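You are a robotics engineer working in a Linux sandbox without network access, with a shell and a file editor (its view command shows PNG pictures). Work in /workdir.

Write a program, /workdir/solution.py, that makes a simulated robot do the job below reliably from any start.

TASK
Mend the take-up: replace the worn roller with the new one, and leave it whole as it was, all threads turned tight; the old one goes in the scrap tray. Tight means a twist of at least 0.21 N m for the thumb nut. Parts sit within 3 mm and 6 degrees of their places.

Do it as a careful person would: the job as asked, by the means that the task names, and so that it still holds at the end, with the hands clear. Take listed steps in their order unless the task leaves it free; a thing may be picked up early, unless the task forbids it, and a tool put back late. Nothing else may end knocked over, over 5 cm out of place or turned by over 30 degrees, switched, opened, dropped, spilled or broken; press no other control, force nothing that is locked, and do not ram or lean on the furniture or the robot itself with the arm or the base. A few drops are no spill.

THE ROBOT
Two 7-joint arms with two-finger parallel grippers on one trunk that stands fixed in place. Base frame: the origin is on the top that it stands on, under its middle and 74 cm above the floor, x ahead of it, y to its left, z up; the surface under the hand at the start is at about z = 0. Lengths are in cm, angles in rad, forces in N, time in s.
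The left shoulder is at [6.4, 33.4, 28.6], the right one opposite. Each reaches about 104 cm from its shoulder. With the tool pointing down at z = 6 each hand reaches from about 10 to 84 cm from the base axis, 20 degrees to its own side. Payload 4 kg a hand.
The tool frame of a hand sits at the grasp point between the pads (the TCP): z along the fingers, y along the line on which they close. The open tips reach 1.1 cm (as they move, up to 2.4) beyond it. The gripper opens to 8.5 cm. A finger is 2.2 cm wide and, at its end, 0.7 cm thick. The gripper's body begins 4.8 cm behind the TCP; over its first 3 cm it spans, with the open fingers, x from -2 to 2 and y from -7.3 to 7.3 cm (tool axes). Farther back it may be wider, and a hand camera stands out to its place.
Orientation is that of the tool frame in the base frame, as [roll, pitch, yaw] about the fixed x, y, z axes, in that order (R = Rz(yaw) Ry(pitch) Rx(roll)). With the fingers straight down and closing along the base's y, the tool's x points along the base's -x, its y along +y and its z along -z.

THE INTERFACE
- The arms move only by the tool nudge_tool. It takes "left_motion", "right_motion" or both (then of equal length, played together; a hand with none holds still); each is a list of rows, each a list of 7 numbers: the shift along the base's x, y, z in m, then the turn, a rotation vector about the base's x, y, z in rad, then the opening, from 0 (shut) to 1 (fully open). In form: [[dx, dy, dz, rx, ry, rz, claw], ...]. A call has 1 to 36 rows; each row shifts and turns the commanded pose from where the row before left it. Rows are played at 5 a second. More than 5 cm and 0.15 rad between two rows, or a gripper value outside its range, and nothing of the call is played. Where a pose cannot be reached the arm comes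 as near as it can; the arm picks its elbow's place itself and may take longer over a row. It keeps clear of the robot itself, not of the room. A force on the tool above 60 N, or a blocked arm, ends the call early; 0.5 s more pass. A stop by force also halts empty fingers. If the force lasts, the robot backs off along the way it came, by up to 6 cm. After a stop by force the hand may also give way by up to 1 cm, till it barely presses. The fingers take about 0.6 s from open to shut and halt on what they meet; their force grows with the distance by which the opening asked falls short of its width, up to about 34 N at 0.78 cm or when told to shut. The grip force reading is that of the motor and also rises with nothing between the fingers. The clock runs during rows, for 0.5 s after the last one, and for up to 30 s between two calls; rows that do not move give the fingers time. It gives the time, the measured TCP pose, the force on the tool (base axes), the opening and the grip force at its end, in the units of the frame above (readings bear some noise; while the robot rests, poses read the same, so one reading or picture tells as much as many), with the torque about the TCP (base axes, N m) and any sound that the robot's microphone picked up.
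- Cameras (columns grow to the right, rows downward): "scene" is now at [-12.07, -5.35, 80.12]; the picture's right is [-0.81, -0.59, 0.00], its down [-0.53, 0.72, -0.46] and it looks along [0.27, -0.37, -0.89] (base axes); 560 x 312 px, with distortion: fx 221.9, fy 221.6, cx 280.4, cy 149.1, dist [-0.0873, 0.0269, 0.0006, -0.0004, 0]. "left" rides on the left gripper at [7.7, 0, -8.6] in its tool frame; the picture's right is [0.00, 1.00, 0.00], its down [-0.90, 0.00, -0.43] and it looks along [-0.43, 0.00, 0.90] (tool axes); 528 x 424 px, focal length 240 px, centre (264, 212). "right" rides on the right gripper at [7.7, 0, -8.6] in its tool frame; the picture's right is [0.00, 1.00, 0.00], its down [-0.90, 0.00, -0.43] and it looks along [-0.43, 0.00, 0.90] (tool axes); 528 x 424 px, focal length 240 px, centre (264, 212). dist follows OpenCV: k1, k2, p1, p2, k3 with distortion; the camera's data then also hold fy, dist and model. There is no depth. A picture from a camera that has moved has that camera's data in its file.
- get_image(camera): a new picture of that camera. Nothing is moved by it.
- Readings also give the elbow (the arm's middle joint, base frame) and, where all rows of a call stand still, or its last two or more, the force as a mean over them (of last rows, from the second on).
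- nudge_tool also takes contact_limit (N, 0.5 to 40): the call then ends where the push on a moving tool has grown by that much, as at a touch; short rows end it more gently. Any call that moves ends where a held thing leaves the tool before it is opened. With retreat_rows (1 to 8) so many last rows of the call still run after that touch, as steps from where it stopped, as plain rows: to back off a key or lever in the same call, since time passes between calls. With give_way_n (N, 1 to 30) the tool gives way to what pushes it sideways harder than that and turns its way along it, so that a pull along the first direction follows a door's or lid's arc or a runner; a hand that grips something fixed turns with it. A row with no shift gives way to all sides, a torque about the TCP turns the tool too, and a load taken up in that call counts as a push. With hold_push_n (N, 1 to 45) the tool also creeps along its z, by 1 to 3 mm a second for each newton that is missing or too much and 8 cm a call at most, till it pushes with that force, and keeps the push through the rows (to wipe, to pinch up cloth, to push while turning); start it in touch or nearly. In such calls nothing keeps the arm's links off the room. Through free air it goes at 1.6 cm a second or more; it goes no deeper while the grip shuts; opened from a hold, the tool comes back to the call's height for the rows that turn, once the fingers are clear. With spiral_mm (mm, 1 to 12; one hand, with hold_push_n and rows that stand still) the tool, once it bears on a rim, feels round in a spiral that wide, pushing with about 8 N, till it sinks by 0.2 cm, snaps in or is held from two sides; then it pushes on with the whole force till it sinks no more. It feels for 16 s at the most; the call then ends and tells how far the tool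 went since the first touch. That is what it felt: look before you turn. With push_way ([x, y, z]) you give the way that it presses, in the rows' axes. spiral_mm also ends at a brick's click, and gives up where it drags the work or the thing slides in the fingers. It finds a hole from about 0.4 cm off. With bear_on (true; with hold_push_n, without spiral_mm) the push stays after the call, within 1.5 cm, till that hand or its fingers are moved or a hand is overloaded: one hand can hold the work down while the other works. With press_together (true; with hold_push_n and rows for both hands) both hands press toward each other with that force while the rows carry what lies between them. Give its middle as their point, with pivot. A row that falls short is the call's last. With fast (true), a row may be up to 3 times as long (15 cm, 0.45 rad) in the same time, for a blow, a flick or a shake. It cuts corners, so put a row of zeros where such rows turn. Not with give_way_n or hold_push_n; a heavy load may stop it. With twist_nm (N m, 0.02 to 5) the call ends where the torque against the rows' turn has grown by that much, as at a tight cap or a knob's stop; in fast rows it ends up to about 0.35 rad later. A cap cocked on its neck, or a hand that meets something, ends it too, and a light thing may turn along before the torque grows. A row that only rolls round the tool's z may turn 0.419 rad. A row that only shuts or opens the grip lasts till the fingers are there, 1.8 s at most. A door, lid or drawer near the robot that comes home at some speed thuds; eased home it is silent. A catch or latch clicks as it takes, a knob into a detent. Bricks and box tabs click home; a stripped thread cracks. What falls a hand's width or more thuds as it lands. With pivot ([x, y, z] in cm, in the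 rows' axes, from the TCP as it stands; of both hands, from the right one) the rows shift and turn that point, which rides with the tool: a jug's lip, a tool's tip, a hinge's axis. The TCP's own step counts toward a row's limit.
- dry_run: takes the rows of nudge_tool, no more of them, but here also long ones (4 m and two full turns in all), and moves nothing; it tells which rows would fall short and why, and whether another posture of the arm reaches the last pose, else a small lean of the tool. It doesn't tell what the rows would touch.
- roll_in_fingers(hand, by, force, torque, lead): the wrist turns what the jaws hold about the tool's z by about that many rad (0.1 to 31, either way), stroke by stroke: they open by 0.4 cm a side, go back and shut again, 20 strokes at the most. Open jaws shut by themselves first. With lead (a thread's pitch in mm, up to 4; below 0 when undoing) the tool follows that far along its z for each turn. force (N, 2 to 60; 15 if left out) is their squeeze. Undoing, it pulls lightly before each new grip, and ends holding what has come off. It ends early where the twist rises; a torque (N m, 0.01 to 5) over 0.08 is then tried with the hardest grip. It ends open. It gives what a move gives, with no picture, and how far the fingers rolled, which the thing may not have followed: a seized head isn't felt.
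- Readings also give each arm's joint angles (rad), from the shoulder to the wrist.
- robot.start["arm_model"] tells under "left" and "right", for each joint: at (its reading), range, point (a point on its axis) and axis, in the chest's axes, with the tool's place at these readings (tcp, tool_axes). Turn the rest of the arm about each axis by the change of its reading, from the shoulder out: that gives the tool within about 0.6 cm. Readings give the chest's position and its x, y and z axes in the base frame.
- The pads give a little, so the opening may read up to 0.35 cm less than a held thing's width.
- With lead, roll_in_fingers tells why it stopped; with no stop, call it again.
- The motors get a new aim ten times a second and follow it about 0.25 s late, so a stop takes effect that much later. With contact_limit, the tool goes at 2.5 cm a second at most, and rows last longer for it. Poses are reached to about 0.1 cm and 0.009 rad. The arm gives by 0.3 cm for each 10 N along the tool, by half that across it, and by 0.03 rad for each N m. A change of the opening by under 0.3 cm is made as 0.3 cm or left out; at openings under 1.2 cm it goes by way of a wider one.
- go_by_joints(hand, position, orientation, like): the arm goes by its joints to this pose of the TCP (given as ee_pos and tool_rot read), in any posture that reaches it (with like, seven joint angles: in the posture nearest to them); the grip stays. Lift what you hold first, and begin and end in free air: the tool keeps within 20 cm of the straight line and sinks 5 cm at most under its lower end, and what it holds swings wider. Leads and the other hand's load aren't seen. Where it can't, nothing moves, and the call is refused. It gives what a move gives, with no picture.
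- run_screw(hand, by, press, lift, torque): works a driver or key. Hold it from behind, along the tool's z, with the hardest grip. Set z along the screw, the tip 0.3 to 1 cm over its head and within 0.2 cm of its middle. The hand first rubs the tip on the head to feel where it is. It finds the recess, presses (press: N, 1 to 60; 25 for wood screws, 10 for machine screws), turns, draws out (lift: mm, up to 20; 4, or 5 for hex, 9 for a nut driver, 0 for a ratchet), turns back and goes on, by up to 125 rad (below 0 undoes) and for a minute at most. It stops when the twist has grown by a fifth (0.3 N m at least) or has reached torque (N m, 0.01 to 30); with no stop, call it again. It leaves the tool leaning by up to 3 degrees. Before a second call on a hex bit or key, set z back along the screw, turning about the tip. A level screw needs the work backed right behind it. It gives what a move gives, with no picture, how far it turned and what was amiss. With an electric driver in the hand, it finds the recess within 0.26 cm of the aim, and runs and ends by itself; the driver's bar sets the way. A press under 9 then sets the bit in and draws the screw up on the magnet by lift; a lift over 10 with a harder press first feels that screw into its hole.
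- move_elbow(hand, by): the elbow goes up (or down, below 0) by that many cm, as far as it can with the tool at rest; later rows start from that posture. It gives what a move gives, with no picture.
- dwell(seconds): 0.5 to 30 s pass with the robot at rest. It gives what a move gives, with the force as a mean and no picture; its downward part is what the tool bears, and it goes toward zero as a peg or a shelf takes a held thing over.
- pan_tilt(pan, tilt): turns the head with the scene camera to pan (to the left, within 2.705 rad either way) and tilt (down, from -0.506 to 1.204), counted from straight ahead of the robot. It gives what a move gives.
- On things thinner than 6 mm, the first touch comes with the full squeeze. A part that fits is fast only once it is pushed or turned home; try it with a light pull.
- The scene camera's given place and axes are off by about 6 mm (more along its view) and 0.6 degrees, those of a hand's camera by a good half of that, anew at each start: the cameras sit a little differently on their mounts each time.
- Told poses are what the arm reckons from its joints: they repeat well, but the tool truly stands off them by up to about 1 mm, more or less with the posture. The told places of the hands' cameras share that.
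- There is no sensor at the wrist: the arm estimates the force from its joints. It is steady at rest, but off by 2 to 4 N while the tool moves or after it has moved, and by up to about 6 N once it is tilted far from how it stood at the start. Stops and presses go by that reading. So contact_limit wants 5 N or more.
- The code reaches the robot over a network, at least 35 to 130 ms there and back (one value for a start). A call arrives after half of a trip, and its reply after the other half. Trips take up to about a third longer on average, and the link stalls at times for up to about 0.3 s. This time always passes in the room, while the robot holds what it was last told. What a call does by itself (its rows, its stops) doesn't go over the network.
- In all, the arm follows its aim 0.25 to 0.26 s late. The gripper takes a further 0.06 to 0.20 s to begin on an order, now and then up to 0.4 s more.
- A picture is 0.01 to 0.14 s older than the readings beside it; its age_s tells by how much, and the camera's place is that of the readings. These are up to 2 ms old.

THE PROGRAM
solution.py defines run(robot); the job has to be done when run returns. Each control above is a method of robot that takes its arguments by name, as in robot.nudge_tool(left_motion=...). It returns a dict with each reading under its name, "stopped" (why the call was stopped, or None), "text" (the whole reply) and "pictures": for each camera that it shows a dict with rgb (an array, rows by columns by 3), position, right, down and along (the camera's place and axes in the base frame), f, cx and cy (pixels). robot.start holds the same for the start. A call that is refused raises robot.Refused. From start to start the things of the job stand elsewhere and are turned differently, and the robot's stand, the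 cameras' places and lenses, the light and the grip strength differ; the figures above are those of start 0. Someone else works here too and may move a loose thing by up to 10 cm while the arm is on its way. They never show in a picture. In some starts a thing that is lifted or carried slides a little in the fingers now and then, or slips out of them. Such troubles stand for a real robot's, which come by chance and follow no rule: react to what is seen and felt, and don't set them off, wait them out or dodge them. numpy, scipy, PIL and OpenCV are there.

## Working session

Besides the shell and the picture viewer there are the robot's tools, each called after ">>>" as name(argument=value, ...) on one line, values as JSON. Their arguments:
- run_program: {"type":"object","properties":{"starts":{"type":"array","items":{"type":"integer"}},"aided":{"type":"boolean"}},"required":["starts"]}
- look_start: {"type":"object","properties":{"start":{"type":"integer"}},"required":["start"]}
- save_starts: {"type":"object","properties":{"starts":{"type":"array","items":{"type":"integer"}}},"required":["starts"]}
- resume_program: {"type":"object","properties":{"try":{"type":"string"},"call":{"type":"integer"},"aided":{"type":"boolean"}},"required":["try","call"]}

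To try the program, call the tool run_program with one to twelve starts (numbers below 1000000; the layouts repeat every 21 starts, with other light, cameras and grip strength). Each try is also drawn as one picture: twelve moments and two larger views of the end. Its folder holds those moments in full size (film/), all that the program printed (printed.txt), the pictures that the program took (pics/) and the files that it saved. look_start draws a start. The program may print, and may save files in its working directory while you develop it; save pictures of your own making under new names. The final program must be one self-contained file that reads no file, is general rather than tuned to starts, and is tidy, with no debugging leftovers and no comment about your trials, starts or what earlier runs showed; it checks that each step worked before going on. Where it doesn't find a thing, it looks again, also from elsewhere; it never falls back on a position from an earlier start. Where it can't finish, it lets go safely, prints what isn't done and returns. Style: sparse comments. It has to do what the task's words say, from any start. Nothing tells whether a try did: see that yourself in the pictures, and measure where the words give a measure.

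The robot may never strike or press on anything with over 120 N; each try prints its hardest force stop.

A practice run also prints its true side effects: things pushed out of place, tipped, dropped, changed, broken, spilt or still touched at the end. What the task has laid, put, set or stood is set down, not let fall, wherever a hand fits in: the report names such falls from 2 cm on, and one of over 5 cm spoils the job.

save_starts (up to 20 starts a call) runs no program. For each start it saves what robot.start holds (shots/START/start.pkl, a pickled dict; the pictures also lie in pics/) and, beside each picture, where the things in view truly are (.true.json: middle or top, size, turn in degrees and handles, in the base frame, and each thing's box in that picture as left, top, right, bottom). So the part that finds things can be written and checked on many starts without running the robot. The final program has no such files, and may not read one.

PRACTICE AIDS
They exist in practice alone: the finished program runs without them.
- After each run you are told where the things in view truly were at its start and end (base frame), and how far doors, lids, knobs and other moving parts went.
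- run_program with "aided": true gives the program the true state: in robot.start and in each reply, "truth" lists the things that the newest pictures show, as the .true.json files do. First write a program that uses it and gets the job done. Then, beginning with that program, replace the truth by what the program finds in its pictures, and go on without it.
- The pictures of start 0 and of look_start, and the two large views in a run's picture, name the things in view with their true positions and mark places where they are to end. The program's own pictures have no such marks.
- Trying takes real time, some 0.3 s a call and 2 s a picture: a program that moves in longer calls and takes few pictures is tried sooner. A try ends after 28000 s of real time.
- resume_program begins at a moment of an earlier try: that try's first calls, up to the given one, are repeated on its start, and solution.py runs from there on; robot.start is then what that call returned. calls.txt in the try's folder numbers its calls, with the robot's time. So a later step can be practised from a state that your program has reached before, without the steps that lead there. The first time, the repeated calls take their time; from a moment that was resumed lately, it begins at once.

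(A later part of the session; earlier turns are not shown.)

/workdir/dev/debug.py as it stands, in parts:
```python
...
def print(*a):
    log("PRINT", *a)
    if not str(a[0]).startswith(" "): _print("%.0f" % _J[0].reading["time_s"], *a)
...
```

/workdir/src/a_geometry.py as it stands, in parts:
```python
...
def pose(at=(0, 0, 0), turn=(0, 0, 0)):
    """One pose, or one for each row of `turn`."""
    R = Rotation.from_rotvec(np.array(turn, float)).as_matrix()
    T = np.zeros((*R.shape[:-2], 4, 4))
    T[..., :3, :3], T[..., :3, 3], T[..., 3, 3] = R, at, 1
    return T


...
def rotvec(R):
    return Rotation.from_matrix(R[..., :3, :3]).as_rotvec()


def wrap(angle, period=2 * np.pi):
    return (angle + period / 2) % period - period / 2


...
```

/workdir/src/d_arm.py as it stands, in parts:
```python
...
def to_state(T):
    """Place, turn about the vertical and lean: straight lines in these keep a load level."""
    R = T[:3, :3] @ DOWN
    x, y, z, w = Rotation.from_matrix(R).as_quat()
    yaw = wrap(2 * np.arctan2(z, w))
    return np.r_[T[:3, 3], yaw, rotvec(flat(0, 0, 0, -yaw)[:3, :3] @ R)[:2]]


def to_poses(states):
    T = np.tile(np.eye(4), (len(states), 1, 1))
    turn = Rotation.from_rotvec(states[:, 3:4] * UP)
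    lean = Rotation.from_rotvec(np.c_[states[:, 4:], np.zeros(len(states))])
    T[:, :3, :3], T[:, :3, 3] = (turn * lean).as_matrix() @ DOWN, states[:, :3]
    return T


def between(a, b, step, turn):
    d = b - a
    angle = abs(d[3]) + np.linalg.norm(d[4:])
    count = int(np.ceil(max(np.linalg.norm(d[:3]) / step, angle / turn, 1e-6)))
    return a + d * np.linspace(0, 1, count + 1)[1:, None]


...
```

```bash
cd /workdir; cat src/f_job.py
```

```text
# ---------------------------------------------------------------- the job

class Goal:
    """Poses where a part may go: in a base thing's frame, or on the bare bench."""

    def __init__(self, poses, base=None, costs=0.0):
        self.poses, self.base = np.array(poses).reshape(-1, 4, 4), base
        self.costs = np.zeros(len(self.poses)) + costs

    @property
    def where(self):
        return self.poses if self.base is None else self.base.T @ self.poses


class Job(Cell):
    def __init__(self, robot):
        super().__init__(robot)
        self.worker, self.taken = None, []

    # ---- choosing arms, grasps and places

    def stand_off(self, part, base):
        """How far the open hand backs away from a part to look at it."""
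        return 8.0 if base is not self.frame else max(8.0, 16.5 - part.seat[2, 3])

    def leaning(self, arm, part, tools, base):
        """The cost of the hand's lean at each of these tool poses; inf where it is too much."""
        tilt = np.arccos(np.clip(-tools[:, 2, 2], -1, 1))
        cost = 6 * tilt + 6 * np.abs(tools[:, 2, 1]) + 30 * np.maximum(tilt - 0.45, 0) * (base is self.frame)
        good = (tilt < 1) & (np.abs(tools[:, 2, 1]) < 0.45)
        over_bench = arm.clearance(tools[good], [], part.width) + 0.4 * (part is arm.load)
        good[good] = over_bench > (0.55 if base is self.tray else 0.15)
        return np.where(good, cost, np.inf)

    def effort(self, arm, part, tools, base, shut=False):
        """How awkward it is to hold a part at each of these tool poses; inf where it cannot be done."""
        back = pose(-UP * self.stand_off(part, base))
        cost = self.leaning(arm, part, tools, base)
        good = cost < np.inf
        slack = np.minimum(arm.posture(tools[good])[2], arm.posture(tools[good] @ back)[2])
        cost[good] += 0.4 * np.maximum(3 - slack, 0)
        good[good] = slack + 0.35 * (part is arm.load) > 0
        lifted = [p for p in self.parts if base is self.frame and p.holder is base and p.T[2, 3] > part.seat[2, 3] + 2]
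        obstacles = self.obstacles(arm, part, *lifted, at_rest=True)
        room = np.minimum(*[arm.clearance(T[good], obstacles, 0 if shut else part.width + 2.2, table=False)
                            for T in (tools, tools @ back)])
        cost[good] += 1.5 * np.maximum(2.5 - room, 0) + 30 * np.maximum(0.8 - room, 0) * (base is None)
        good[good] = room + 0.4 * (part is arm.load) > (0.3 if base else 0.1)
        failures = sum(np.linalg.norm((tools - T)[:, :3] * (1, 1, 1, 0.15), axis=(1, 2)) < 0.6 for T in arm.failed)
        return np.where(good & (failures < 3), cost + 4 * failures, np.inf)

    def room(self, part):
        """A measure of how far points are from all other things."""
        return functools.partial(distances, members=self.fixtures + self.wall + self.placed(part), within=7)

    def cramped(self):
        """For each place, how much of the bench round it lies in narrow gaps between tall things."""
        tall = self.fixtures + [(self.frame.shape, self.frame.T)]
        gaps = np.sort([distances(GROUND + 9 * UP, [member], 12) for member in tall], 0)
        return cv2.blur(np.float32((gaps[0] > 0) & (gaps[0] + gaps[1] < 13)), (19, 19))

    def free_places(self, part, attitudes=None):
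        """Bare places on the bench: those that are near, roomy and far from its edge cost least."""
        margins, room = self.bench_margins(), self.room(part)
        places = GROUND[::2, ::2][margins[::2, ::2] > 4]
        places = places[(room(places + UP) > 3) & (np.linalg.norm(places - self.frame.T[:3, 3], axis=1) < 42)]
        turns = [flat(0, 0, 0, yaw) @ rest for rest in attitudes or [part.rest] for yaw in np.arange(12) * np.pi / 6]
        T = np.tile(turns, (len(places), 1, 1))
        T[:, :3, 3] += np.repeat(places, len(turns), 0)
        T = self.rng.permutation(T)[:9000]
        outline = carry(T, part.outline)
        free, edge = room(outline).min(1), look_up(margins, outline).min(1)
        way = np.linalg.norm(T[:, :2, 3] - part.where[:2, 3], axis=1)
        cost = 0.12 * way + 0.4 * np.maximum(4.5 - free, 0) ** 2 + 0.12 * np.maximum(11 - edge, 0) ** 2
        cost += 25 * look_up(self.cramped(), outline).mean(1)
        good = (free > 1.6) & (edge > 3)
        return Goal(T[good], costs=cost[good] + self.crowding(part, T[good]))

    def crowding(self, part, poses):
        """The cost of lying on or near the places that are booked for other parts or proved to be taken."""
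        booked = [(other.shape, other.booked) for other in self.parts if other.booked is not None and other is not part]
        free = [shape.distance(carry(inv(T), carry(poses, part.outline)), 0).min(1) for shape, T in booked + self.taken]
        return sum(np.maximum(4.5 - room, 0) ** 2 for room in free)

    def best_grasps(self, arm, part, start, end, count):
        """Grasps that suit one of the start's poses and one of the end's attitudes, and their costs."""
        if not (len(start.poses) and len(end.poses)):
            return []
        some = np.argsort(start.costs + self.rng.uniform(0, 6, len(start.costs)))[:30]
        cost = np.min([start.costs[i] + self.effort(arm, part, start.where[i] @ part.grasps, start.base)
                       for i in some], 0) + part.grasp_costs * (1 + (end.base is self.frame))
        attitudes = end.where[np.unique(end.where[:, 2].round(2) + 0.0, axis=0, return_index=True)[1]]
        both = cost + np.min([self.leaning(arm, part, T @ part.grasps, end.base) for T in attitudes], 0)
        return [(part.grasps[i], cost[i]) for i in np.argsort(both)[:count] if both[i] < np.inf]

    def moves(self, part, start, end, count=20):
        """For each of the end's poses the easiest way between it and the start: cost, arm and grasp."""
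        cost, ways = np.full(len(end.poses), np.inf), np.empty(len(end.poses), object)
        for arm in [self.worker] if self.frame in (start.base, end.base) else self.arms:
            for grasp, first in self.best_grasps(arm, part, start, end, count):
                total = first + end.costs + 3 * (arm is not self.worker)
                useful = total < np.minimum(cost, cost.min() + 15)
                total[useful] += self.effort(arm, part, end.where[useful] @ grasp, end.base)
                for i in np.flatnonzero(useful & (total < cost)):
                    cost[i], ways[i] = total[i], (arm, grasp)
        return cost, ways

    def plan(self, part, goal):
        """Arm, grasp and goal of the next move: straight there, or to a place for changing the grasp."""
        here = Goal(part.T, part.holder)
        cost, ways = self.moves(part, here, goal, 60 if goal.base else 20)
        if (goal.base or part.topples) and cost.min(initial=np.inf) > 14:
            stops = self.free_places(part, part.lying(part.topples))
            stops.costs, first_ways = self.moves(part, here, stops)
            total = self.moves(part, goal, stops)[0]
            if total.min(initial=np.inf) < cost.min(initial=np.inf) - 4:
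                cost, ways, goal = total, first_ways, stops
        if cost.min(initial=np.inf) == np.inf:
            return None, None, None
        return *ways[cost.argmin()], Goal(goal.poses[cost.argmin()], goal.base)

    def plan_push(self, part):
        """Arm, tool pose and stroke for pushing a part into the open, and over if it stands on edge."""
        middle, bulk = part.where[:3, 3], carry(part.where, part.bulk)
        room, margins = self.room(part), self.bench_margins()
        height = max(bulk[np.linalg.norm((bulk - middle)[:, :2], axis=1) < 3.1, 2].max() - 1, 0.5)
        tools = np.array([tool_pose(height * UP, yaw, pitch) @ pose(-tip_reach(0) * UP)
                          for yaw in np.arange(16) * np.pi / 8 for pitch in (0, -0.3, 0.3, -0.6, 0.6, -0.9, 0.9)])
        options = [(-np.inf, None)]
        for way, length in itertools.product(np.insert(ring(1, 24), 2, 0, axis=1), (6, 3)):
            free = np.array([room(bulk + share * length * way).min() for share in (0, 0.3, 0.6, 1)])
            edge = look_up(margins, bulk + length * way).min()
            holds = pose(length * way) @ part.where @ part.grasps
            after = min(self.effort(arm, part, holds, None).min() for arm in self.arms)
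            cost = (min(after, self.rng.uniform(20, 26)) + 0.12 * max(11 - edge, 0) ** 2 - 0.5 * free.sum()
                    - 4 * abs(way @ part.where[:3, 2]) + 20 * max(min(free[0], 0.5) - free.min(), 0))
            line = middle - np.arange(2, 11, 0.25)[:, None] * way
            behind = line[(distances(line, [(part.shape, part.where)]) > 1.9).argmax()]
            starts, stroke = flat(*behind[:2]) @ tools, (length + 1) * way
            for arm in self.arms:
                total = cost + sum(self.effort(arm, part, T, None, shut=True) for T in (starts, pose(stroke) @ starts))
                options.append((-total.min(), (arm, starts[total.argmin()], stroke)))
        plan = best(*options)[1]
        if plan is None or part.holder:
            raise Trouble(f"no arm can take the {part.name} where it has to go")
        return plan

    def book_places(self):
        """Share out the bench beforehand, so that no part takes the only place that suits another."""
        options, trials = {}, []
        for part in self.parts[1:]:
            places = self.free_places(part)
            cost = places.costs = self.moves(part, Goal(part.T, part.holder), places)[0]
            if part is self.worn:
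                cost = np.minimum(self.moves(part, self.in_tray(part), places)[0], cost + 30)
            if (cost < np.inf).any():
                options[part] = places.poses[cost < np.inf], cost[cost < np.inf]
        for _ in range(60):
            total = 0.0
            for part in self.rng.permutation(list(options)):
                poses, cost = options[part]
                cost = cost + self.crowding(part, poses)
                i = (cost + self.rng.uniform(0, 3, len(cost))).argmin()
                part.booked, total = poses[i], total + cost[i]
            trials.append((total, {part: part.booked for part in options}))
            for part in options:
                part.booked = None
        for part, place in min(trials, key=lambda trial: trial[0])[1].items():
            part.booked = place

    # ---- picking up and setting down

    def back_off(self, arm, by):
        arm.slide(arm.tool @ pose(-by * UP), 1.5)

    def withdraw(self, arm):
        """If the fingers are at a part, open them and back away from it."""
        part = min((p for p in self.parts if p.known), key=lambda p: gap(arm.tool, p.where), default=None)
        if part and gap(arm.tool, part.where) < 7.5:
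            arm.set_opening(max(part.width + 2.2, arm.width))
            self.back_off(arm, self.stand_off(part, part.holder))

    def approach(self, arm, part, grasp, then=()):
        """Bring the open fingers round a part, checking on the way that the part is there."""
        self.take_turn(arm)
        arm.set_opening(part.width + 2.2)
        back = pose(-UP * self.stand_off(part, part.holder))
        if not arm.go(part.where @ grasp @ back, [part.where @ G for G in (grasp, *then)]):
            raise Setback(f"the {arm.side} arm cannot get at the {part.name}")
        start = arm.tool
        for distance in (3.5, 0):
            shot = self.shoot(arm)
            if not all(self.still_there(thing, shot) for thing in (part.holder, part) if thing):
                arm.slide(start, 1.5)
                raise Setback(f"the {part.name} is not where it was")
            tool = part.where @ grasp
            arm.settle(tool @ pose(-gap(arm.tool, tool) * UP), 0.1)
            tool = tool @ pose(-distance * UP)
            arm.slide(tool, 0.45, contact_limit=7)
            if gap(arm.tool, tool) > 0.4:
                arm.failed.append(part.where @ grasp)
                arm.slide(start, 1.5)
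                raise Setback(f"the fingers met something on their way to the {part.name}")

    def grip(self, arm, part, then=(), **options):
        arm.play(arm.closing(0) + list(then), **options)
        if abs(arm.width - part.width) > 0.45:
            raise Setback(f"the fingers missed the {part.name}")

    def clear_height(self, part, base):
        """The height of a part's middle at which it is free of what it rests in."""
        return (STUD_TOP + 1.5 if base is self.frame else 5.0 if base else 2.5) - part.shape.low[2]

    def lift(self, arm, part):
        """Lift the gripped part clear; False, with the part left in its place, if it holds fast."""
        base, start, where = part.holder, arm.tool, part.where
        part.put(where, arm)
        part.T[1, 3], arm.load = 0, part
        limit = 6 if part in self.nuts else 14
        rise = max(self.clear_height(part, base) - where[2, 3], 2)
        while rise < 15 and distances(carry(raised(where, rise), part.bulk), self.placed(part)).min() < 0.8:
            rise += 1
        top = raised(start, rise)
        if arm.slide(raised(start, 0.9), 0.15, contact_limit=limit) and arm.slide(top, 0.5, contact_limit=limit + 4):
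            return True
        arm.slide(start, 0.3, contact_limit=10)
        arm.let_go().put(where, base)
        return False

    def aim(self, arm, part, goal):
        """Look at the held part and at what it goes into; returns the tool pose that puts it there."""
        shot = self.shoot(arm)
        if not self.track(part, shot, FAIR) and goal.base is self.frame:
            raise Setback(f"it does not show how the {part.name} sits in the fingers")
        if goal.base and not (self.track(goal.base, shot) or self.spot(goal.base, [shot], goal.base.T[:3, 3], 14)):
            raise Setback(f"the {goal.base.name} is not where it was")
        tool = goal.where[0] @ inv(part.T)
        if goal.base and self.effort(arm, part, tool[None], goal.base)[0] == np.inf:
            raise Setback(f"the {part.name} sits badly in the fingers")
        return tool

    def set_down(self, arm, part, goal):
        """Carry the held part to its goal, lower it there until it rests and let go."""
        seated, height = goal.base is self.frame, goal.where[0][2, 3]
        tool = goal.where[0] @ inv(part.T)
        for _ in range(3):
            if not arm.go(raised(tool, max(self.clear_height(part, goal.base) - height, 2)), [tool]):
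                raise Setback(f"the {arm.side} arm cannot bring the {part.name} to its place")
            tool, before = self.aim(arm, part, goal), tool
            if gap(tool, before) < 1.5:
                break
        over = part.entry + 0.5 - height if seated else 0.8
        for attempt in range(6 if seated else 1):
            arm.slide(raised(tool, over), 1.0, contact_limit=10)
            if seated:
                tool = self.aim(arm, part, goal)
                tool[:2, 3] += 0.05 * np.sqrt(attempt) * np.array([np.cos(2.4 * attempt), np.sin(2.4 * attempt)])
                arm.settle(raised(tool, over))
            if self.lower(arm, tool, 0.3 if seated else 0.8):
                return self.release(arm, part, goal)
            arm.slide(raised(tool, over + 0.5 + 2 * (not seated)), 1.0)
        self.taken += [(part.shape, goal.where[0])] * (goal.base is None)
        raise Setback(f"the {part.name} did not go down into its place")

    def lower(self, arm, tool, leeway):
        """Lower until the part bears; True if it got as far as it should."""
        for limit in (6, 9):
            left = arm.tool[2, 3] - tool[2, 3]
            rows = np.r_[[-0.4] * int(max(left - 0.4, 0) / 0.4), [-0.12] * 10]
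            if limit == 6 and left > 2:
                rows = np.r_[[-0.2] * 8, rows[4:]]
            arm.play([[0, 0, z / 100, 0, 0, 0, arm.claw] for z in rows], contact_limit=limit)
            if arm.tool[2, 3] - tool[2, 3] < leeway:
                return True
        return False

    def release(self, arm, part, goal):
        """Open, back away and check that the part stays."""
        arm.let_go().put(goal.where[0] if goal.base is self.frame else part.where, goal.base)
        arm.set_opening(part.width + 1.6)
        self.back_off(arm, self.stand_off(part, goal.base))
        shot = self.shoot(arm)
        if not all(self.still_there(thing, shot) for thing in (goal.base, part) if thing):
            raise Setback(f"the {part.name} did not stay where it was put")

    def push(self, part):
        """Shove a part that no grasp suits with the tips of the shut fingers."""
        arm, tool, stroke = self.plan_push(part)
        back = pose(-8 * UP)
        self.take_turn(arm)
        arm.set_opening(0)
        if not arm.go(tool @ back, [tool, pose(stroke) @ tool]):
            raise Setback(f"the {arm.side} arm cannot get at the {part.name}")
        if arm.slide(tool, 0.4, contact_limit=7):
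            arm.slide(pose(stroke) @ tool, 0.4, contact_limit=10)
        shift = (arm.tool - tool)[:3, 3] * (1, 1, 0)
        part.put(pose(0.85 * shift) @ part.where)
        arm.slide(pose(0.85 * shift) @ tool @ back, 1.0)
        self.hunt(part, self.shoot(arm))

    def put_aside(self, arm):
        """Set the held part down flat, or else as it hangs in an upright hand."""
        part = arm.load
        for _ in range(5):
            hanging = tool_pose((0, 0, 0), 0) @ part.T
            lowest = min(carry(hanging, part.shape.corners)[:, 2].min(), -tip_reach(part.width))
            for attitudes in part.lying(part.topples), [pose((hanging[2, 3] - lowest) * UP, rotvec(hanging))]:
                places = self.free_places(part, attitudes)
                cost = places.costs + self.effort(arm, part, places.poses @ inv(part.T), None)
                if cost.min(initial=np.inf) < np.inf:
                    break
            else:
                break
            try:
                return self.set_down(arm, part, Goal(places.poses[cost.argmin()]))
            except Setback:
                if not arm.load:
                    raise
        raise Trouble(f"there is no place to put the {part.name}")

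    def recover(self, part):
        """After a setback: empty the hands, and make sure where the part and its holder are."""
        for arm in self.arms:
            if arm.load:
                return self.put_aside(arm)
            self.withdraw(arm)
        shot = self.shoot(min(self.arms, key=lambda a: gap(a.tool, part.where)))
        if part.holder and not self.track(part.holder, shot):
            self.find(part.holder, [shot])
        if not self.still_there(part, shot):
            self.hunt(part, shot)

    def lies_well(self, part):
        return self.room(part)(carry(part.T, part.bulk)).min() > 1

    def move(self, part, target):
        """Bring a part to the goal that `target` gives, by way of the bench if need be."""
        for _ in range(9):
            goal = target(part)
            if part.holder is goal.base and (goal.base or self.lies_well(part)):
                return
            if part.topples:
                goal = self.free_places(part, part.lying(part.topples - 1))
            arm, grasp, stop = self.plan(part, goal)
            if arm is None:
                self.push(part)
                continue
            self.approach(arm, part, grasp)
            self.grip(arm, part)
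            if not self.lift(arm, part):
                raise Setback(f"the {part.name} is stuck")
            self.set_down(arm, part, stop)
        raise Trouble(f"the {part.name} could not be brought to its place")

    def in_tray(self, part):
        poses = [flat(x, 0, 0.4, yaw) @ part.rest for x in (0, -1.5, 1.5) for yaw in (0, np.pi)]
        return Goal(poses, self.tray, [abs(T[0, 3]) for T in poses])

    def in_frame(self, part):
        if part in self.nuts:
            return Goal([part.slot @ flat(0, 0, 0, a) for a in np.arange(12) * np.pi / 6], self.frame)
        return Goal([part.seat, part.seat @ flat(0, 0, 0, np.pi)], self.frame, (0, 8))

    # ---- turning the nuts

    def take_nut(self, nut, sense):
        """Put the open fingers round a nut on its stud; returns the stroke that they can turn it by.

        A stroke is a whole number of the nut's lobes and a half, so that it shows if the nut follows.
        """
        arm, step = self.worker, nut.period / 6
        grasps = np.array([inv(nut.where) @ tool_pose(nut.where[:3, 3] + 1.7 * UP, i * step) for i in range(48)])
        cost = self.effort(arm, nut, nut.where @ grasps, self.frame)
        for count in (21, 15, 9, 3):
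            worst = np.max([np.roll(cost, -sense * i) for i in range(count + 1)], 0)
            if worst.min() < (3 if count > 9 else np.inf):
                first, *then = grasps[(worst.argmin() + sense * np.arange(0, count + 1, 3)) % 48]
                self.approach(arm, nut, first, then)
                return sense * count * step
        raise Trouble(f"there is no room to turn the {nut.name}")

    def turn_nut(self, nut, stroke, **options):
        """One stroke with the fingers shut, following the thread; returns how far they turned."""
        def rise(angle):
            return float(np.clip(nut.proud + PITCH * angle / (2 * np.pi), 0, THREAD) - nut.proud)

        arm, before = self.worker, heading(self.worker.tool)
        self.grip(arm, nut, arm.turning(stroke, rise(stroke), claw=0), **options)
        turned = wrap(heading(arm.tool) - before) if self.reading["stopped"] else stroke
        nut.T = raised(nut.T, rise(turned))
        return turned

    def swing_back(self, nut, turned):
        arm = self.worker
        opening = arm.closing(nut.width + 1.2)
        arm.play(opening + arm.turning(-turned, claw=opening[0][6]))

    def take_off(self, nut):
        if nut.holder is not self.frame:
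            return self.move(nut, self.free_places)
        stroke = self.take_nut(nut, 1)
        for _ in range(int(2 * np.pi * (THREAD / PITCH + 2) / stroke)):
            turned = self.turn_nut(nut, stroke)
            if nut.proud > THREAD - 0.001 and self.lift(self.worker, nut):
                return self.put_aside(self.worker)
            self.swing_back(nut, turned)
        raise Setback(f"the {nut.name} does not come off")

    def run_down(self, nut, stroke):
        """Turn a nut down its thread; True once the twist rises well past what counts as tight."""
        for _ in range(int(2 * np.pi * (THREAD / PITCH + 3) / -stroke)):
            turned = self.turn_nut(nut, stroke, twist_nm=1.25 * TIGHT)
            tight = "torque" in (self.reading["stopped"] or "") and nut.proud < 0.25
            self.swing_back(nut, turned)
            if tight:
                return True
        return False

    def stands_fast(self, nut, stroke):
        """Turn on with the hardest grip; True once the nut is seen to stay on its seat as the fingers slip."""
        seen = []
        for _ in range(20):
            likeness, T = self.match(nut, self.shoot(self.worker))
            seen = seen[-2:] + [(heading(T), T[2, 3])] if likeness > LIKELY else []
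            if len(seen) == 3:
                yaws, heights = np.transpose(seen)
                if np.abs(wrap(np.diff(yaws), nut.period)).max() < 0.15:
                    return np.median(heights) < nut.seat[2, 3] + 0.35
            self.swing_back(nut, self.turn_nut(nut, stroke))
        return False

    def screw_on(self, nut):
        self.move(nut, self.in_frame)
        stroke = self.take_nut(nut, -1)
        if not (self.run_down(nut, stroke) and self.stands_fast(nut, stroke)):
            raise Setback(f"the {nut.name} does not get tight")
        self.back_off(self.worker, 8)

    # ---- from start to end

    def persist(self, action, part=None):
        """Do a step, and after each setback take stock and go on with it."""
        for arm in self.arms:
            arm.failed.clear()
        for attempt in range(10):
            try:
                if part is None:
                    return action()
                if attempt:
                    self.recover(part)
                action(part)
                part.booked = None
                return None
            except Setback as setback:
                print(f"Trying again: {setback}.")
        raise Trouble("the step went wrong too often")

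    def prepare(self):
        self.worker = max(self.arms, key=lambda arm: np.linalg.norm((arm.shoulder - self.frame.T[:3, 3])[:2]))
        if not self.calibrate(self.worker, self.frame):
            raise Setback("there is no clear view of the take-up")
        self.calibrate(self.other(self.worker), self.tray)
        self.book_places()

    def steps(self):
        def to(target):
            return lambda part: self.move(part, target)

        yield "find the things", self.survey
        yield "take a close look at them", functools.partial(self.persist, self.prepare)
        for text, action, parts in [("take off the {}", self.take_off, self.nuts),
                                    ("take out the {}", to(self.free_places), [self.bar, self.steel]),
                                    ("put the {} in the scrap tray", to(self.in_tray), [self.worn]),
                                    ("put in the {}", to(self.in_frame), [self.new, self.steel, self.bar]),
                                    ("screw the {} on tight", self.screw_on, self.nuts[::-1])]:
            for part in parts:
                yield text.format(part.name), functools.partial(self.persist, action, part)

    def stand_down(self, arm):
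        """Empty a hand and take it clear."""
        with contextlib.suppress(Trouble):
            if arm.load:
                self.put_aside(arm)
        if arm.load:
            arm.slide(raised(arm.tool, -arm.tool[2, 3]), 0.5, contact_limit=6)
            arm.let_go()
        self.withdraw(arm)
        arm.go(arm.rest)


def run(robot):
    job = Job(robot)
    steps = list(job.steps())
    try:
        while steps:
            steps[0][1]()
            steps.pop(0)
        print("The take-up is mended.")
    except (Trouble, robot.Refused) as trouble:
        print(f"Stopped: {trouble}. Not done: {'; '.join(name for name, _ in steps)}.")
    for arm in job.arms:
        try:
            job.stand_down(arm)
        except (Trouble, robot.Refused) as trouble:
            print(f"The {arm.side} arm did not get back to its rest: {trouble}.")
```

```bash
cd /workdir; sed -n 1,100p src/e_cell.py; cat dev/debug.py dev/build.sh dev/resume.sh dev/lg.sh
```

```text
# ---------------------------------------------------------------- knowing where things are

# How far a pose may be from where it is expected: shifts, then turns.
ON_BENCH = np.array([0.6, 0.6, 0.1, 0.004, 0.004, 0.06])
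IN_FRAME = np.array([0.15, 0.15, 0.3, 0.03, 0.03, 0.03])
IN_TRAY = np.array([0.6, 0.6, 0.3, 0.02, 0.02, 0.06])
IN_HAND = np.array([0.35, 0.1, 0.3, 0.03, 0.08, 0.02])
CAMERA = np.array([7.7, 0, -8.6])  # in the tool frame
CAMERA_MOUNT = np.array([0.35, 0.35, 0.5, 0.008, 0.008, 0.008])
LIKELY, FAIR, GOOD, SURE = 0.5, 0.62, 0.72, 0.8
AHEAD = np.array([22.0, 0.0, 0.0])
GROUND = np.insert(np.dstack(np.meshgrid(*[np.arange(-80.0, 81)] * 2)), 2, 0, axis=2)


def look_up(chart, points):
    """What a chart of the ground holds at these points."""
    column, row = np.moveaxis(np.clip(np.rint(points - GROUND[0, 0]).astype(int), 0, len(GROUND) - 1), -1, 0)[:2]
    return chart[row, column]


def best(*finds):
    return max(finds, key=lambda find: find[0])


class Cell:
    """The robot, the things round it, and the looking that keeps track of them."""

    def __init__(self, robot):
        self.robot, self.reading = robot, robot.start
        self.arms = [Arm(self, "left"), Arm(self, "right")]
        self.fixtures = [(shape, np.eye(4)) for shape in [mast_shape()] + [arm.column for arm in self.arms]]
        self.wall = []
        self.frame, self.tray = Thing("take-up", frame_shape()), Thing("scrap tray", tray_shape())
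        self.leaflet = Thing("leaflet", leaflet_shape(), period=2 * np.pi)
        self.worn, self.new = roller("worn roller", "brown", 3.7), roller("new roller", "blue", 3.7)
        self.steel, self.bar = roller("steel roller", "shiny", 7.9), bridge_bar()
        self.nuts = [thumb_nut("first thumb nut", -1), thumb_nut("second thumb nut", 1)]
        self.parts = [self.new, self.worn, self.steel, self.bar, *self.nuts]
        self.things = [self.leaflet, self.frame, self.tray, *self.parts]
        for part in self.parts[1:]:
            part.T, part.holder = part.seat, self.frame
        self.bench_votes = np.zeros(GROUND.shape[:2], np.float32)
        self.rng = np.random.default_rng(0)

    def call(self, control, **arguments):
        self.reading = getattr(self.robot, control)(**arguments)
        return self.reading

    def other(self, arm):
        return self.arms[arm is self.arms[0]]

    def placed(self, *skip):
        """Shape and pose of each thing whose place is known."""
        return [(t.shape, t.where) for t in self.things if t.known and t not in skip]

    def obstacles(self, arm, *skip, at_rest=False):
        return self.fixtures + self.wall + [(self.other(arm).body(at_rest), np.eye(4))] + self.placed(arm.load, *skip)

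    def model(self, thing):
        """What to look for: the take-up goes with the parts that are in it."""
        if thing is not self.frame:
            return thing
        members = [(part.shape, part.T) for part in self.parts if part.holder is thing]
        return Thing(thing.name, joined([(thing.shape, np.eye(4))] + members))

    def screens(self, thing):
        inside = [part for part in self.parts if part.holder is thing]
        return self.placed(thing, *inside)

    # ---- pictures

    def develop(self, picture, arm):
        hands = [(gripper_shape(round(a.width, 1)), a.tool) if a is arm else (a.body(), np.eye(4)) for a in self.arms]
        return Shot(picture, self.fixtures + hands, arm.camera_fix if arm else np.eye(4))

    def shoot(self, arm=None):
        self.call("dwell", seconds=0.5)
        camera = arm.side if arm else "scene"
        return self.develop(self.robot.get_image(camera=camera)["pictures"][camera], arm)

    def glance(self, point):
        """A picture from the head, turned toward a point."""
        x, y, z = np.r_[point[:2], 0] - self.robot.start["pictures"]["scene"]["position"]
        self.call("pan_tilt", pan=float(np.clip(np.arctan2(y, x), -2.7, 2.7)),
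                  tilt=float(min(np.arctan2(-z, np.hypot(x, y)), 1.2)))
        return self.shoot()

    def views(self, arm, point, distance):
        """Clear tool poses, one for each heading, that show a point well above the fingers."""
        yaws = np.arange(0, 2 * np.pi, np.pi / 8)
        options = list(itertools.product((0, -0.25, 0.25, -0.5), (0.15, -0.1, 0.4), yaws))
        T = np.array([tool_pose(point, yaw, pitch) @ pose((ahead * distance - 4, 0, -distance))
                      for pitch, ahead, yaw in options])
        obstacles = self.obstacles(arm, at_rest=True)
        good = (arm.posture(T)[2] > 1) & (arm.clearance(T, obstacles, FULL_OPENING) > 2.5)
        views = {}
        for (*_, yaw), tool in zip(itertools.compress(options, good), T[good]):
            eye = carry(tool, CAMERA)


# ---- practice logging
import time as _time
_LOG = open("log.txt", "w")
_TL = open("truth.jsonl", "w")
_J = [None]
_TRUTH = [[]]
_print = print
def log(*a):
    _LOG.write("%6.1f " % _J[0].reading["time_s"] + " ".join(str(x) for x in a) + "\n"); _LOG.flush()
def print(*a):
    log("PRINT", *a)
    if not str(a[0]).startswith(" "): _print("%.0f" % _J[0].reading["time_s"], *a)
def _r(v, n=2): return np.round(v, n).tolist()
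def _err(t):
    key = {"take-up": "take-up frame", "leaflet": "take-up leaflet"}.get(t.name, "thumb nut" if "nut" in t.name else t.name)
    W = t.where
    c = [o for o in _TRUTH[0] if o["name"] == key and "centre" in o]
    if not c: return "at %s" % _r(W[:3, 3])
    o = min(c, key=lambda o: np.linalg.norm(np.array(o["centre"])[:2] - W[:2, 3]))
    d = W[:3, 3] - o["centre"]
    if not isinstance(t, Part): d[2] = W[2, 3]
    return "at %s err %s yaw %.1f tilt %.1f/%s" % (_r(W[:3, 3], 1), _r(d), np.degrees(wrap(heading(W) - np.radians(o["yaw"]), t.period)), np.degrees(np.arccos(min(1, W[2, 2]))), o.get("tilt"))
def _wrap(cls, name, after=None, before=None):
    f = getattr(cls, name)
    def g(self, *a, **k):
        if before: before(self, *a, **k)
        r = f(self, *a, **k)
        if after: after(self, r, *a, **k)
        return r
    setattr(cls, name, g)
_L = [0]
class _Spy:
    def __init__(s, r): s._r = r; s.start = _STATE['start'] if _STATE else r.start; s.Refused = r.Refused; _TRUTH[0] = r.start.get("truth", []); s.n = 0
    def __getattr__(s, k):
        f = getattr(s._r, k)
        def g(**a):
            r = f(**a); s.n += 1
            if k == "get_image": _TRUTH[0] = r.get("truth", []); log("pic", s.n, a["camera"]); _TL.write(__import__("json").dumps(dict(t=r.get("time_s"), truth=_TRUTH[0], widths=[x.width for x in _J[0].arms])) + "\n"); _TL.flush()
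            elif k == "dry_run":
                if "every row is in reach" not in r["text"]: log("dry", r["text"][22:140].replace("\n", " "))
            else:
                extra = [l for l in r["text"].split("\n") if not l.startswith(("left", "right", "chest", "head", "time_s", "stopped", "stops so"))]
                if r["stopped"] or extra or "out of reach" in r["text"]: log("call", s.n, (r["stopped"] or "")[:95], extra)
            return r
        return g
_init = Job.__init__
def _new_init(self, robot):
    _J[0] = self; _init(self, _Spy(robot))
Job.__init__ = _new_init
_wrap(Cell, "fit_loose", lambda s, r, *a, **k: _L.__setitem__(0, max(_L[0], r[0])))
_wrap(Cell, "match", lambda s, r, *a, **k: _L.__setitem__(0, r[0]))
_wrap(Cell, "spot", before=lambda s, *a: _L.__setitem__(0, 0))
_wrap(Cell, "track", lambda s, r, t, shot, *a: log(" track", t.name, r, "L%.2f" % _L[0], _err(t), "rel %s" % _r(np.r_[t.T[:3, 3], rotvec(t.T) * (t.holder is s.frame)]) if t.holder else ""))
_wrap(Cell, "spot", lambda s, r, t, *a: log(" spot", t.name, r, "L%.2f" % _L[0], _err(t) if r else "", "ASKEW" if r and t.askew else "", t.holder.name if r and t.holder else ""))
_wrap(Cell, "traces", lambda s, r, t, shot, *a: log(" traces", ["%.2f %s %.1f" % (l, _r(T[:3, 3], 0), T[2, 2]) for l, T in r[:3]]))
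_wrap(Cell, "hunt", lambda s, r, t, shot: log(" HUNT", t.name, _err(t), "ASKEW" if t.askew else "", t.holder.name if t.holder else ""))
_wrap(Cell, "calibrate", lambda s, r, arm, t: log("calibrated", r, arm.side, _r(arm.camera_fix[:3, 3]), _r(np.degrees(rotvec(arm.camera_fix))), _err(t)))
_wrap(Job, "plan_push", lambda s, r, p: log("PUSH call", s.robot.n, p.name, r[0].side, "tilt", _r(np.degrees(np.arccos(min(1, -r[1][2, 2]))), 0), _r(r[1][:3, 3], 1), _r(r[2], 1)))
_wrap(Job, "plan", lambda s, r, p, g: r[0] and log("PLAN call", s.robot.n, p.name, r[0].side, "tilt", _r(np.degrees(np.arccos(min(1, -(p.where @ r[1])[2, 2]))), 0), "to", _r(r[2].where[0][:3, 3], 1), r[2].base and r[2].base.name, p.topples or ""))
_wrap(Cell, "match", lambda s, r, t, shot: log(" yaw", "L%.2f" % r[0], round(np.degrees(wrap(heading(r[1]) - heading(s.frame.T), np.pi / 4))), "z", _r(r[1][2, 3]), [(o["yaw"], o["centre"][2]) for o in _TRUTH[0] if o["name"] == "thumb nut" and np.linalg.norm(o["centre"] - r[1][:3, 3]) < 3]) if __import__("sys")._getframe(2).f_code.co_name == "stands_fast" else None)
_wrap(Job, "turn_nut", lambda s, r, n, st, **k: log(" twist", _r(s.worker.read("wrist_torque")[2], 3), _r(s.worker.read("gripper_force"), 0), _r(np.degrees(r), 0), _r(n.proud)) if n.proud < 0.03 or abs(r - st) > 0.01 else None)
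_wrap(Job, "lower", lambda s, r, arm, tool, p: log(" lower", r, _r(arm.tool[:3, 3] - tool[:3, 3]), _r(arm.read("contact_force"), 1)))
_wrap(Job, "lift", lambda s, r, arm, p: log(" lift", r, arm.width, arm.read("gripper_force")))
_wrap(Job, "take_nut", lambda s, r, *a: log("NUT call", s.robot.n, "stroke", _r(np.degrees(r), 0)))
_wrap(Arm, "go", lambda s, r, goal, then=(): log(" go", s.side, r, _r(goal[:3, 3], 0), "off %.2f" % gap(s.tool, goal), "elbow", _r(s.read("elbow"), 0)) if not r or gap(s.tool, goal) > 0.3 else None)
_wrap(Arm, "untwist", lambda s, r: r and log("UNTWIST", s.side, _r(s.read("joint angles")), _r(s.tool[:3, 3], 0)))
_wrap(Arm, "retire", lambda s, r: log(" retire", s.side, r, _r(s.read("joint angles")), _r(s.read("elbow") - s.posture(s.tool[None])[0][0], 0)))
import pickle as _pickle
def _dump(j, name, step=None):
    idx = lambda o: None if o is None else (j.things + j.arms).index(o)
    d = dict(n=j.robot.n, step=step, reading={k: v for k, v in j.reading.items() if k not in ("pictures", "truth")},
             start={k: ({c: {"position": p["position"]} for c, p in v.items()} if k == "pictures" else v) for k, v in j.robot.start.items() if k != "truth"},
             things=[{k: (idx(v) if k == "holder" else v) for k, v in vars(t).items() if k in ("T", "holder", "booked")} for t in j.things],
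             arms=[dict(claw=a.claw, load=idx(a.load), camera_fix=a.camera_fix, rest=a.rest) for a in j.arms], worker=idx(j.worker), votes=np.float16(j.bench_votes))
    _pickle.dump(d, open(name, "wb"))
def _restore(j, d):
    obj = lambda i: None if i is None else (j.things + j.arms)[i]
    for t, v in zip(j.things, d["things"]): vars(t).update({k: x for k, x in v.items() if k != "grasp_costs"}); t.holder = obj(v["holder"])
    if j.leaflet.T is not None: j.wall = j.wall_behind(j.leaflet)
    for a, v in zip(j.arms, d["arms"]): vars(a).update(v); a.load = obj(v["load"])
    j.worker, j.bench_votes, j.reading = obj(d["worker"]), np.float32(d["votes"]), d["reading"]
_STATE = None
_steps = Job.steps
def _new_steps(self):
    if _STATE: _restore(self, _STATE); self.robot.n = _STATE["n"]
    for k, (name, f) in enumerate(_steps(self)):
        def g(k=k, name=name, f=f):
            log("STEP", k, name, "call", self.robot.n); _dump(self, "state%d.pkl" % k, k); f()
        if not _STATE or k >= _STATE["step"]: yield name, g
Job.steps = _new_steps
_tinit = Trouble.__init__
def _new_tinit(self, *a):
    _tinit(self, *a); _dump(_J[0], "trouble%d.pkl" % _J[0].robot.n); log("TROUBLE call", _J[0].robot.n, *a)
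Trouble.__init__ = _new_tinit
#!/bin/bash
cd /workdir; cat src/[a-f]_*.py "$@" > solution.py; python3 -m py_compile solution.py && rm -rf __pycache__
#!/bin/bash
# resume.sh runs/NNN_startS step [extra files]: build a debug solution that goes on from that step
cd /workdir; R=$1; K=$2; shift; shift
python3 - <<P
import base64,zlib,pickle
b=open('$R/state$K.pkl','rb').read()
open('/tmp/state.py','w').write('import base64 as _b, zlib as _z\n_STATE = _pickle.loads(_z.decompress(_b.b64decode(%r)))\n'%base64.b64encode(zlib.compress(b)))
print('resume at call',pickle.loads(b)['n'])
P
dev/build.sh dev/debug.py /tmp/state.py "$@"
#!/bin/bash
# lg.sh NNN START [t0 t1]: short view of a run's log
f=/workdir/runs/$1_start$2/log.txt
awk -v t=${3:-0} -v u=${4:-1e9} '$1>=t && $1<=u' $f | grep -v " pic " | sed 's/stopped in row \([0-9]*\) ([a-z]* hand): the force on the tool changed.*/touch \1/; s/ tilt 0.0\/0//; s/thumb nut/nut/; s/, / /g; s/ True//; s/; the commanded pose is now[a-z ]*//; s/ -\?0.0 -\?0.0 -\?0.0\]$/]/' | uniq -f 1 | cut -c1-190
```

```bash
cd /workdir; ls runs/038_start115; cat runs/038_start115/printed.txt; sed -n 500,575p runs/038_start115/calls.txt | cut -c1-200
```

```text
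calls.txt
film
film.png
pics
printed.txt
solution.py
Trying again: the left arm cannot get at the first thumb nut.
Trying again: the left arm cannot get at the first thumb nut.
Trying again: the left arm cannot get at the first thumb nut.
Trying again: the left arm cannot get at the first thumb nut.
Trying again: the left arm cannot get at the first thumb nut.
Trying again: the left arm cannot get at the first thumb nut.
Stopped: there is no room to turn the first thumb nut. Not done: screw the first thumb nut on tight.
500 951.0 s nudge_tool
501 958.2 s go_by_joints
502 958.3 s dry_run
503 960.5 s nudge_tool
504 961.8 s move_elbow
505 962.6 s nudge_tool
506 962.6 s dry_run
507 962.7 s dry_run
508 962.8 s dry_run
509 962.9 s dry_run
510 962.9 s dry_run
511 963.0 s dry_run
512 964.0 s dwell
513 964.0 s get_image
514 965.0 s dry_run
515 967.2 s nudge_tool
516 973.7 s go_by_joints
517 973.8 s dry_run
518 976.0 s nudge_tool
519 977.4 s move_elbow
520 978.3 s nudge_tool
521 978.4 s dry_run
522 978.4 s dry_run
523 978.5 s dry_run
524 978.5 s dry_run
525 978.6 s dry_run
526 978.6 s dry_run
527 979.7 s dwell
528 979.7 s get_image
529 980.6 s dry_run
530 982.8 s nudge_tool
531 989.9 s go_by_joints
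532 989.9 s dry_run
533 992.1 s nudge_tool
534 993.5 s move_elbow
535 994.2 s nudge_tool
536 994.3 s dry_run
537 994.4 s dry_run
538 994.4 s dry_run
539 994.5 s dry_run
540 994.5 s dry_run
541 994.5 s dry_run
542 995.6 s dwell
543 995.6 s get_image
544 996.6 s dry_run
545 998.8 s nudge_tool
546 1005.4 s go_by_joints
547 1005.4 s dry_run
548 1007.6 s nudge_tool
549 1009.0 s move_elbow
550 1009.7 s nudge_tool
551 1009.8 s dry_run
552 1009.8 s dry_run
553 1009.9 s dry_run
554 1009.9 s dry_run
555 1010.0 s dry_run
556 1010.0 s dry_run
557 1011.0 s dwell
558 1011.1 s get_image
559 1012.0 s dry_run
560 1014.2 s nudge_tool
561 1020.8 s go_by_joints
562 1020.9 s dry_run
563 1023.1 s nudge_tool
564 1024.4 s move_elbow
565 1025.1 s nudge_tool
566 1025.2 s dry_run
567 1025.2 s dry_run
568 1025.3 s dry_run
569 1025.3 s dry_run
570 1025.4 s dry_run
571 1025.4 s dry_run
572 1026.5 s dwell
573 1026.5 s get_image
574 1027.5 s dry_run
575 1030.0 s nudge_tool
```

```bash
cd /workdir; sed -n 380,500p runs/038_start115/calls.txt | awk '{printf "%s %s %s; ", $1,$2,$4}' | sed 's/nudge_tool/N/g; s/dry_run/D/g; s/get_image/I/g; s/dwell/w/g'; echo; ls runs/038_start115/pics | tail -30
```

```text
380 723.2 I; 381 726.4 N; 382 727.5 w; 383 727.5 I; 384 730.0 N; 385 731.9 N; 386 733.6 N; 387 735.1 N; 388 735.2 D; 389 739.0 N; 390 740.0 w; 391 740.0 I; 392 741.6 N; 393 742.6 w; 394 742.7 I; 395 745.9 N; 396 747.5 N; 397 749.2 N; 398 750.2 w; 399 750.3 I; 400 751.0 D; 401 753.1 N; 402 760.3 go_by_joints; 403 760.3 D; 404 762.6 N; 405 764.4 move_elbow; 406 765.4 N; 407 765.4 D; 408 768.7 N; 409 769.8 w; 410 769.8 I; 411 773.0 N; 412 774.0 w; 413 774.1 I; 414 776.8 N; 415 780.0 N; 416 783.0 N; 417 786.6 N; 418 789.4 N; 419 792.4 N; 420 795.7 N; 421 798.7 N; 422 801.7 N; 423 806.4 N; 424 809.2 N; 425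 812.1 N; 426 815.1 N; 427 818.1 N; 428 820.9 N; 429 823.8 N; 430 826.6 N; 431 829.4 N; 432 832.4 N; 433 835.4 N; 434 838.2 N; 435 841.5 N; 436 844.3 N; 437 847.3 N; 438 850.3 N; 439 853.9 N; 440 856.7 N; 441 859.5 N; 442 863.0 N; 443 864.0 w; 444 864.0 I; 445 867.4 N; 446 870.6 N; 447 871.7 w; 448 871.7 I; 449 874.9 N; 450 879.0 N; 451 880.1 w; 452 880.1 I; 453 882.2 N; 454 882.6 D; 455 884.7 N; 456 891.9 go_by_joints; 457 892.0 D; 458 894.2 N; 459 896.3 move_elbow; 460 897.2 N; 461 897.2 D; 462 901.4 N; 463 902.4 w; 464 902.5 I; 465 905.5 N; 466 906.6 w; 467 906.6 I; 468 909.2 N; 469 910.8 N; 470 912.6 N; 471 913.9 N; 472 914.1 D; 473 920.4 N; 474 921.5 w; 475 921.5 I; 476 922.9 N; 477 924.0 w; 478 924.0 I; 479 927.2 N; 480 928.4 N; 481 930.1 N; 482 931.1 w; 483 931.2 I; 484 932.0 D; 485 934.1 N; 486 941.3 go_by_joints; 487 941.3 D; 488 943.5 N; 489 945.6 move_elbow; 490 946.5 N; 491 946.6 D; 492 946.7 D; 493 946.8 D; 494 946.8 D; 495 946.9 D; 496 946.9 D; 497 948.0 w; 498 948.0 I; 499 948.9 D; 500 951.0 N; 
460_left.json
460_left.png
493_left.json
493_left.png
497_left.json
497_left.png
501_left.json
501_left.png
514_left.json
514_left.png
517_left.json
517_left.png
525_left.json
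525_left.png
528_left.json
528_left.png
533_left.json
533_left.png
549_left.json
549_left.png
564_left.json
564_left.png
579_left.json
579_left.png
595_left.json
595_left.png
610_left.json
610_left.png
625_left.json
625_left.png
```

View /workdir/runs/038_start115/film.png

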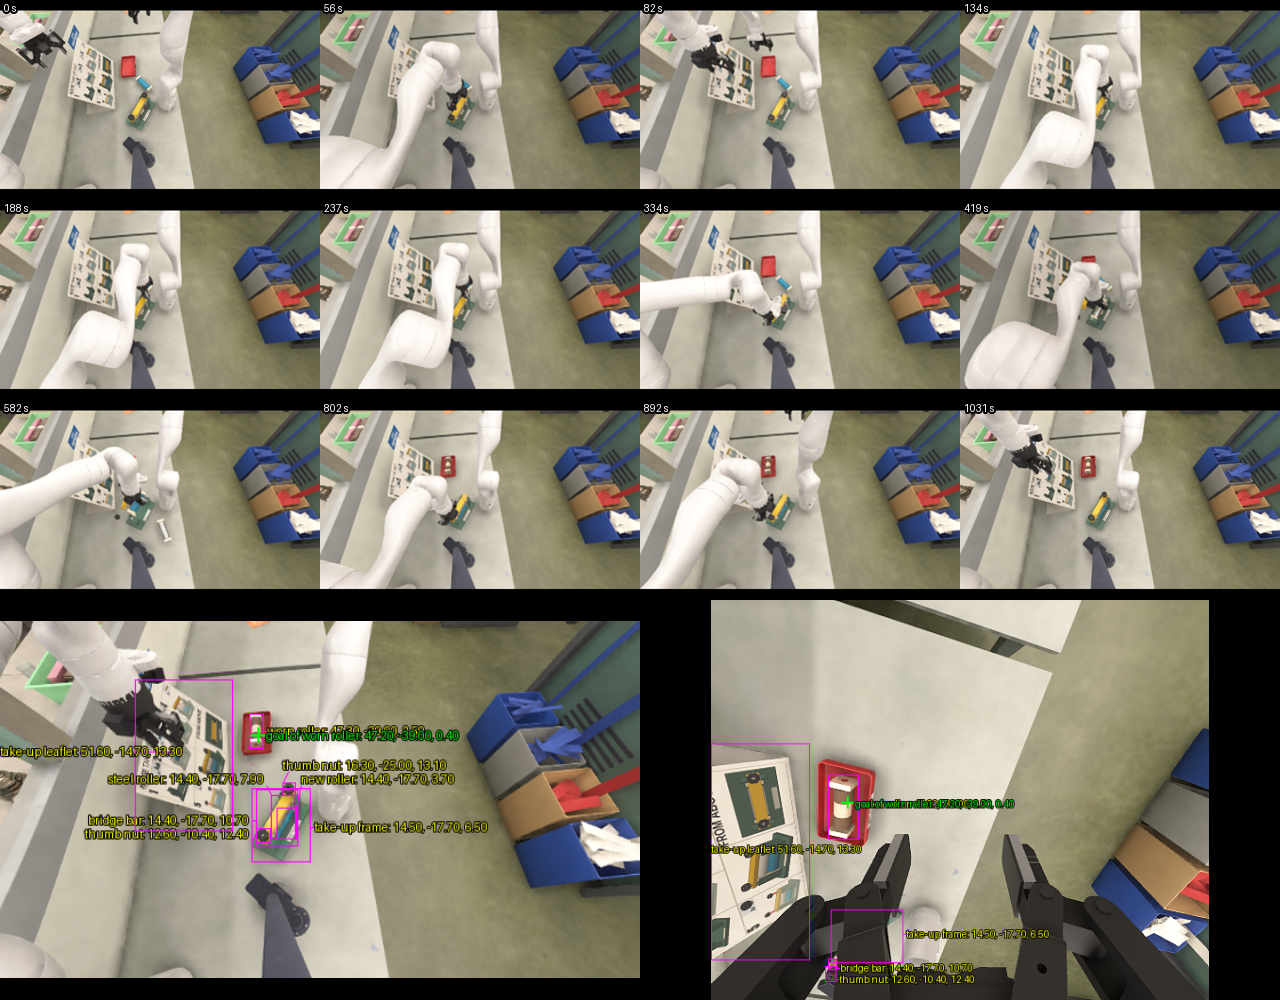

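```bash
cd /workdir; cat > /tmp/probe115.py <<'E'

def run(robot):
    np.set_printoptions(precision=2, suppress=True, linewidth=150)
    r = robot.dwell(seconds=0.5)
    for s in ("left", "right"):
        print(s, r[s + "_ee_pos"], r[s + "_tool_rot"], r[s + "_joint angles"], r[s + "_elbow"])
    class C: pass
    c = C(); c.robot = robot; c.reading = r
    import pickle
    T = pose(np.array(r["left_ee_pos"], float), Rotation.from_euler("xyz", r["left_tool_rot"]).as_rotvec())
    a = to_state(T)
    print("state", a)
    def rows(poses):
        poses = np.array(poses)
        shifts = np.diff((poses[:, :3, 3] - poses[0, :3, 3]).round(2), axis=0) / 100
        turns = rotvec(poses[1:, :3, :3] @ poses[:-1, :3, :3].transpose(0, 2, 1))
        return np.c_[shifts, turns, np.full(len(shifts), 0.6)].tolist()
    def tryall():
        for d in np.arange(-4, 4.1, 0.5):
            states = [a, np.r_[16.3, -25, 23, a[3] + d, 0, 0], np.r_[16.3, -25, 14.8, a[3] + d, 0, 0]]
            fine = [np.array(states[:1])] + [between(p, q, 15, 0.7) for p, q in zip(states, states[1:])]
            t = robot.dry_run(left_motion=rows(to_poses(np.vstack(fine))))["text"]
            print("%.2f" % wrap(a[3] + d), t[:200].replace("\n", " "))
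    tryall()
E
dev/build.sh /tmp/probe115.py
```

```text
(no output)
```

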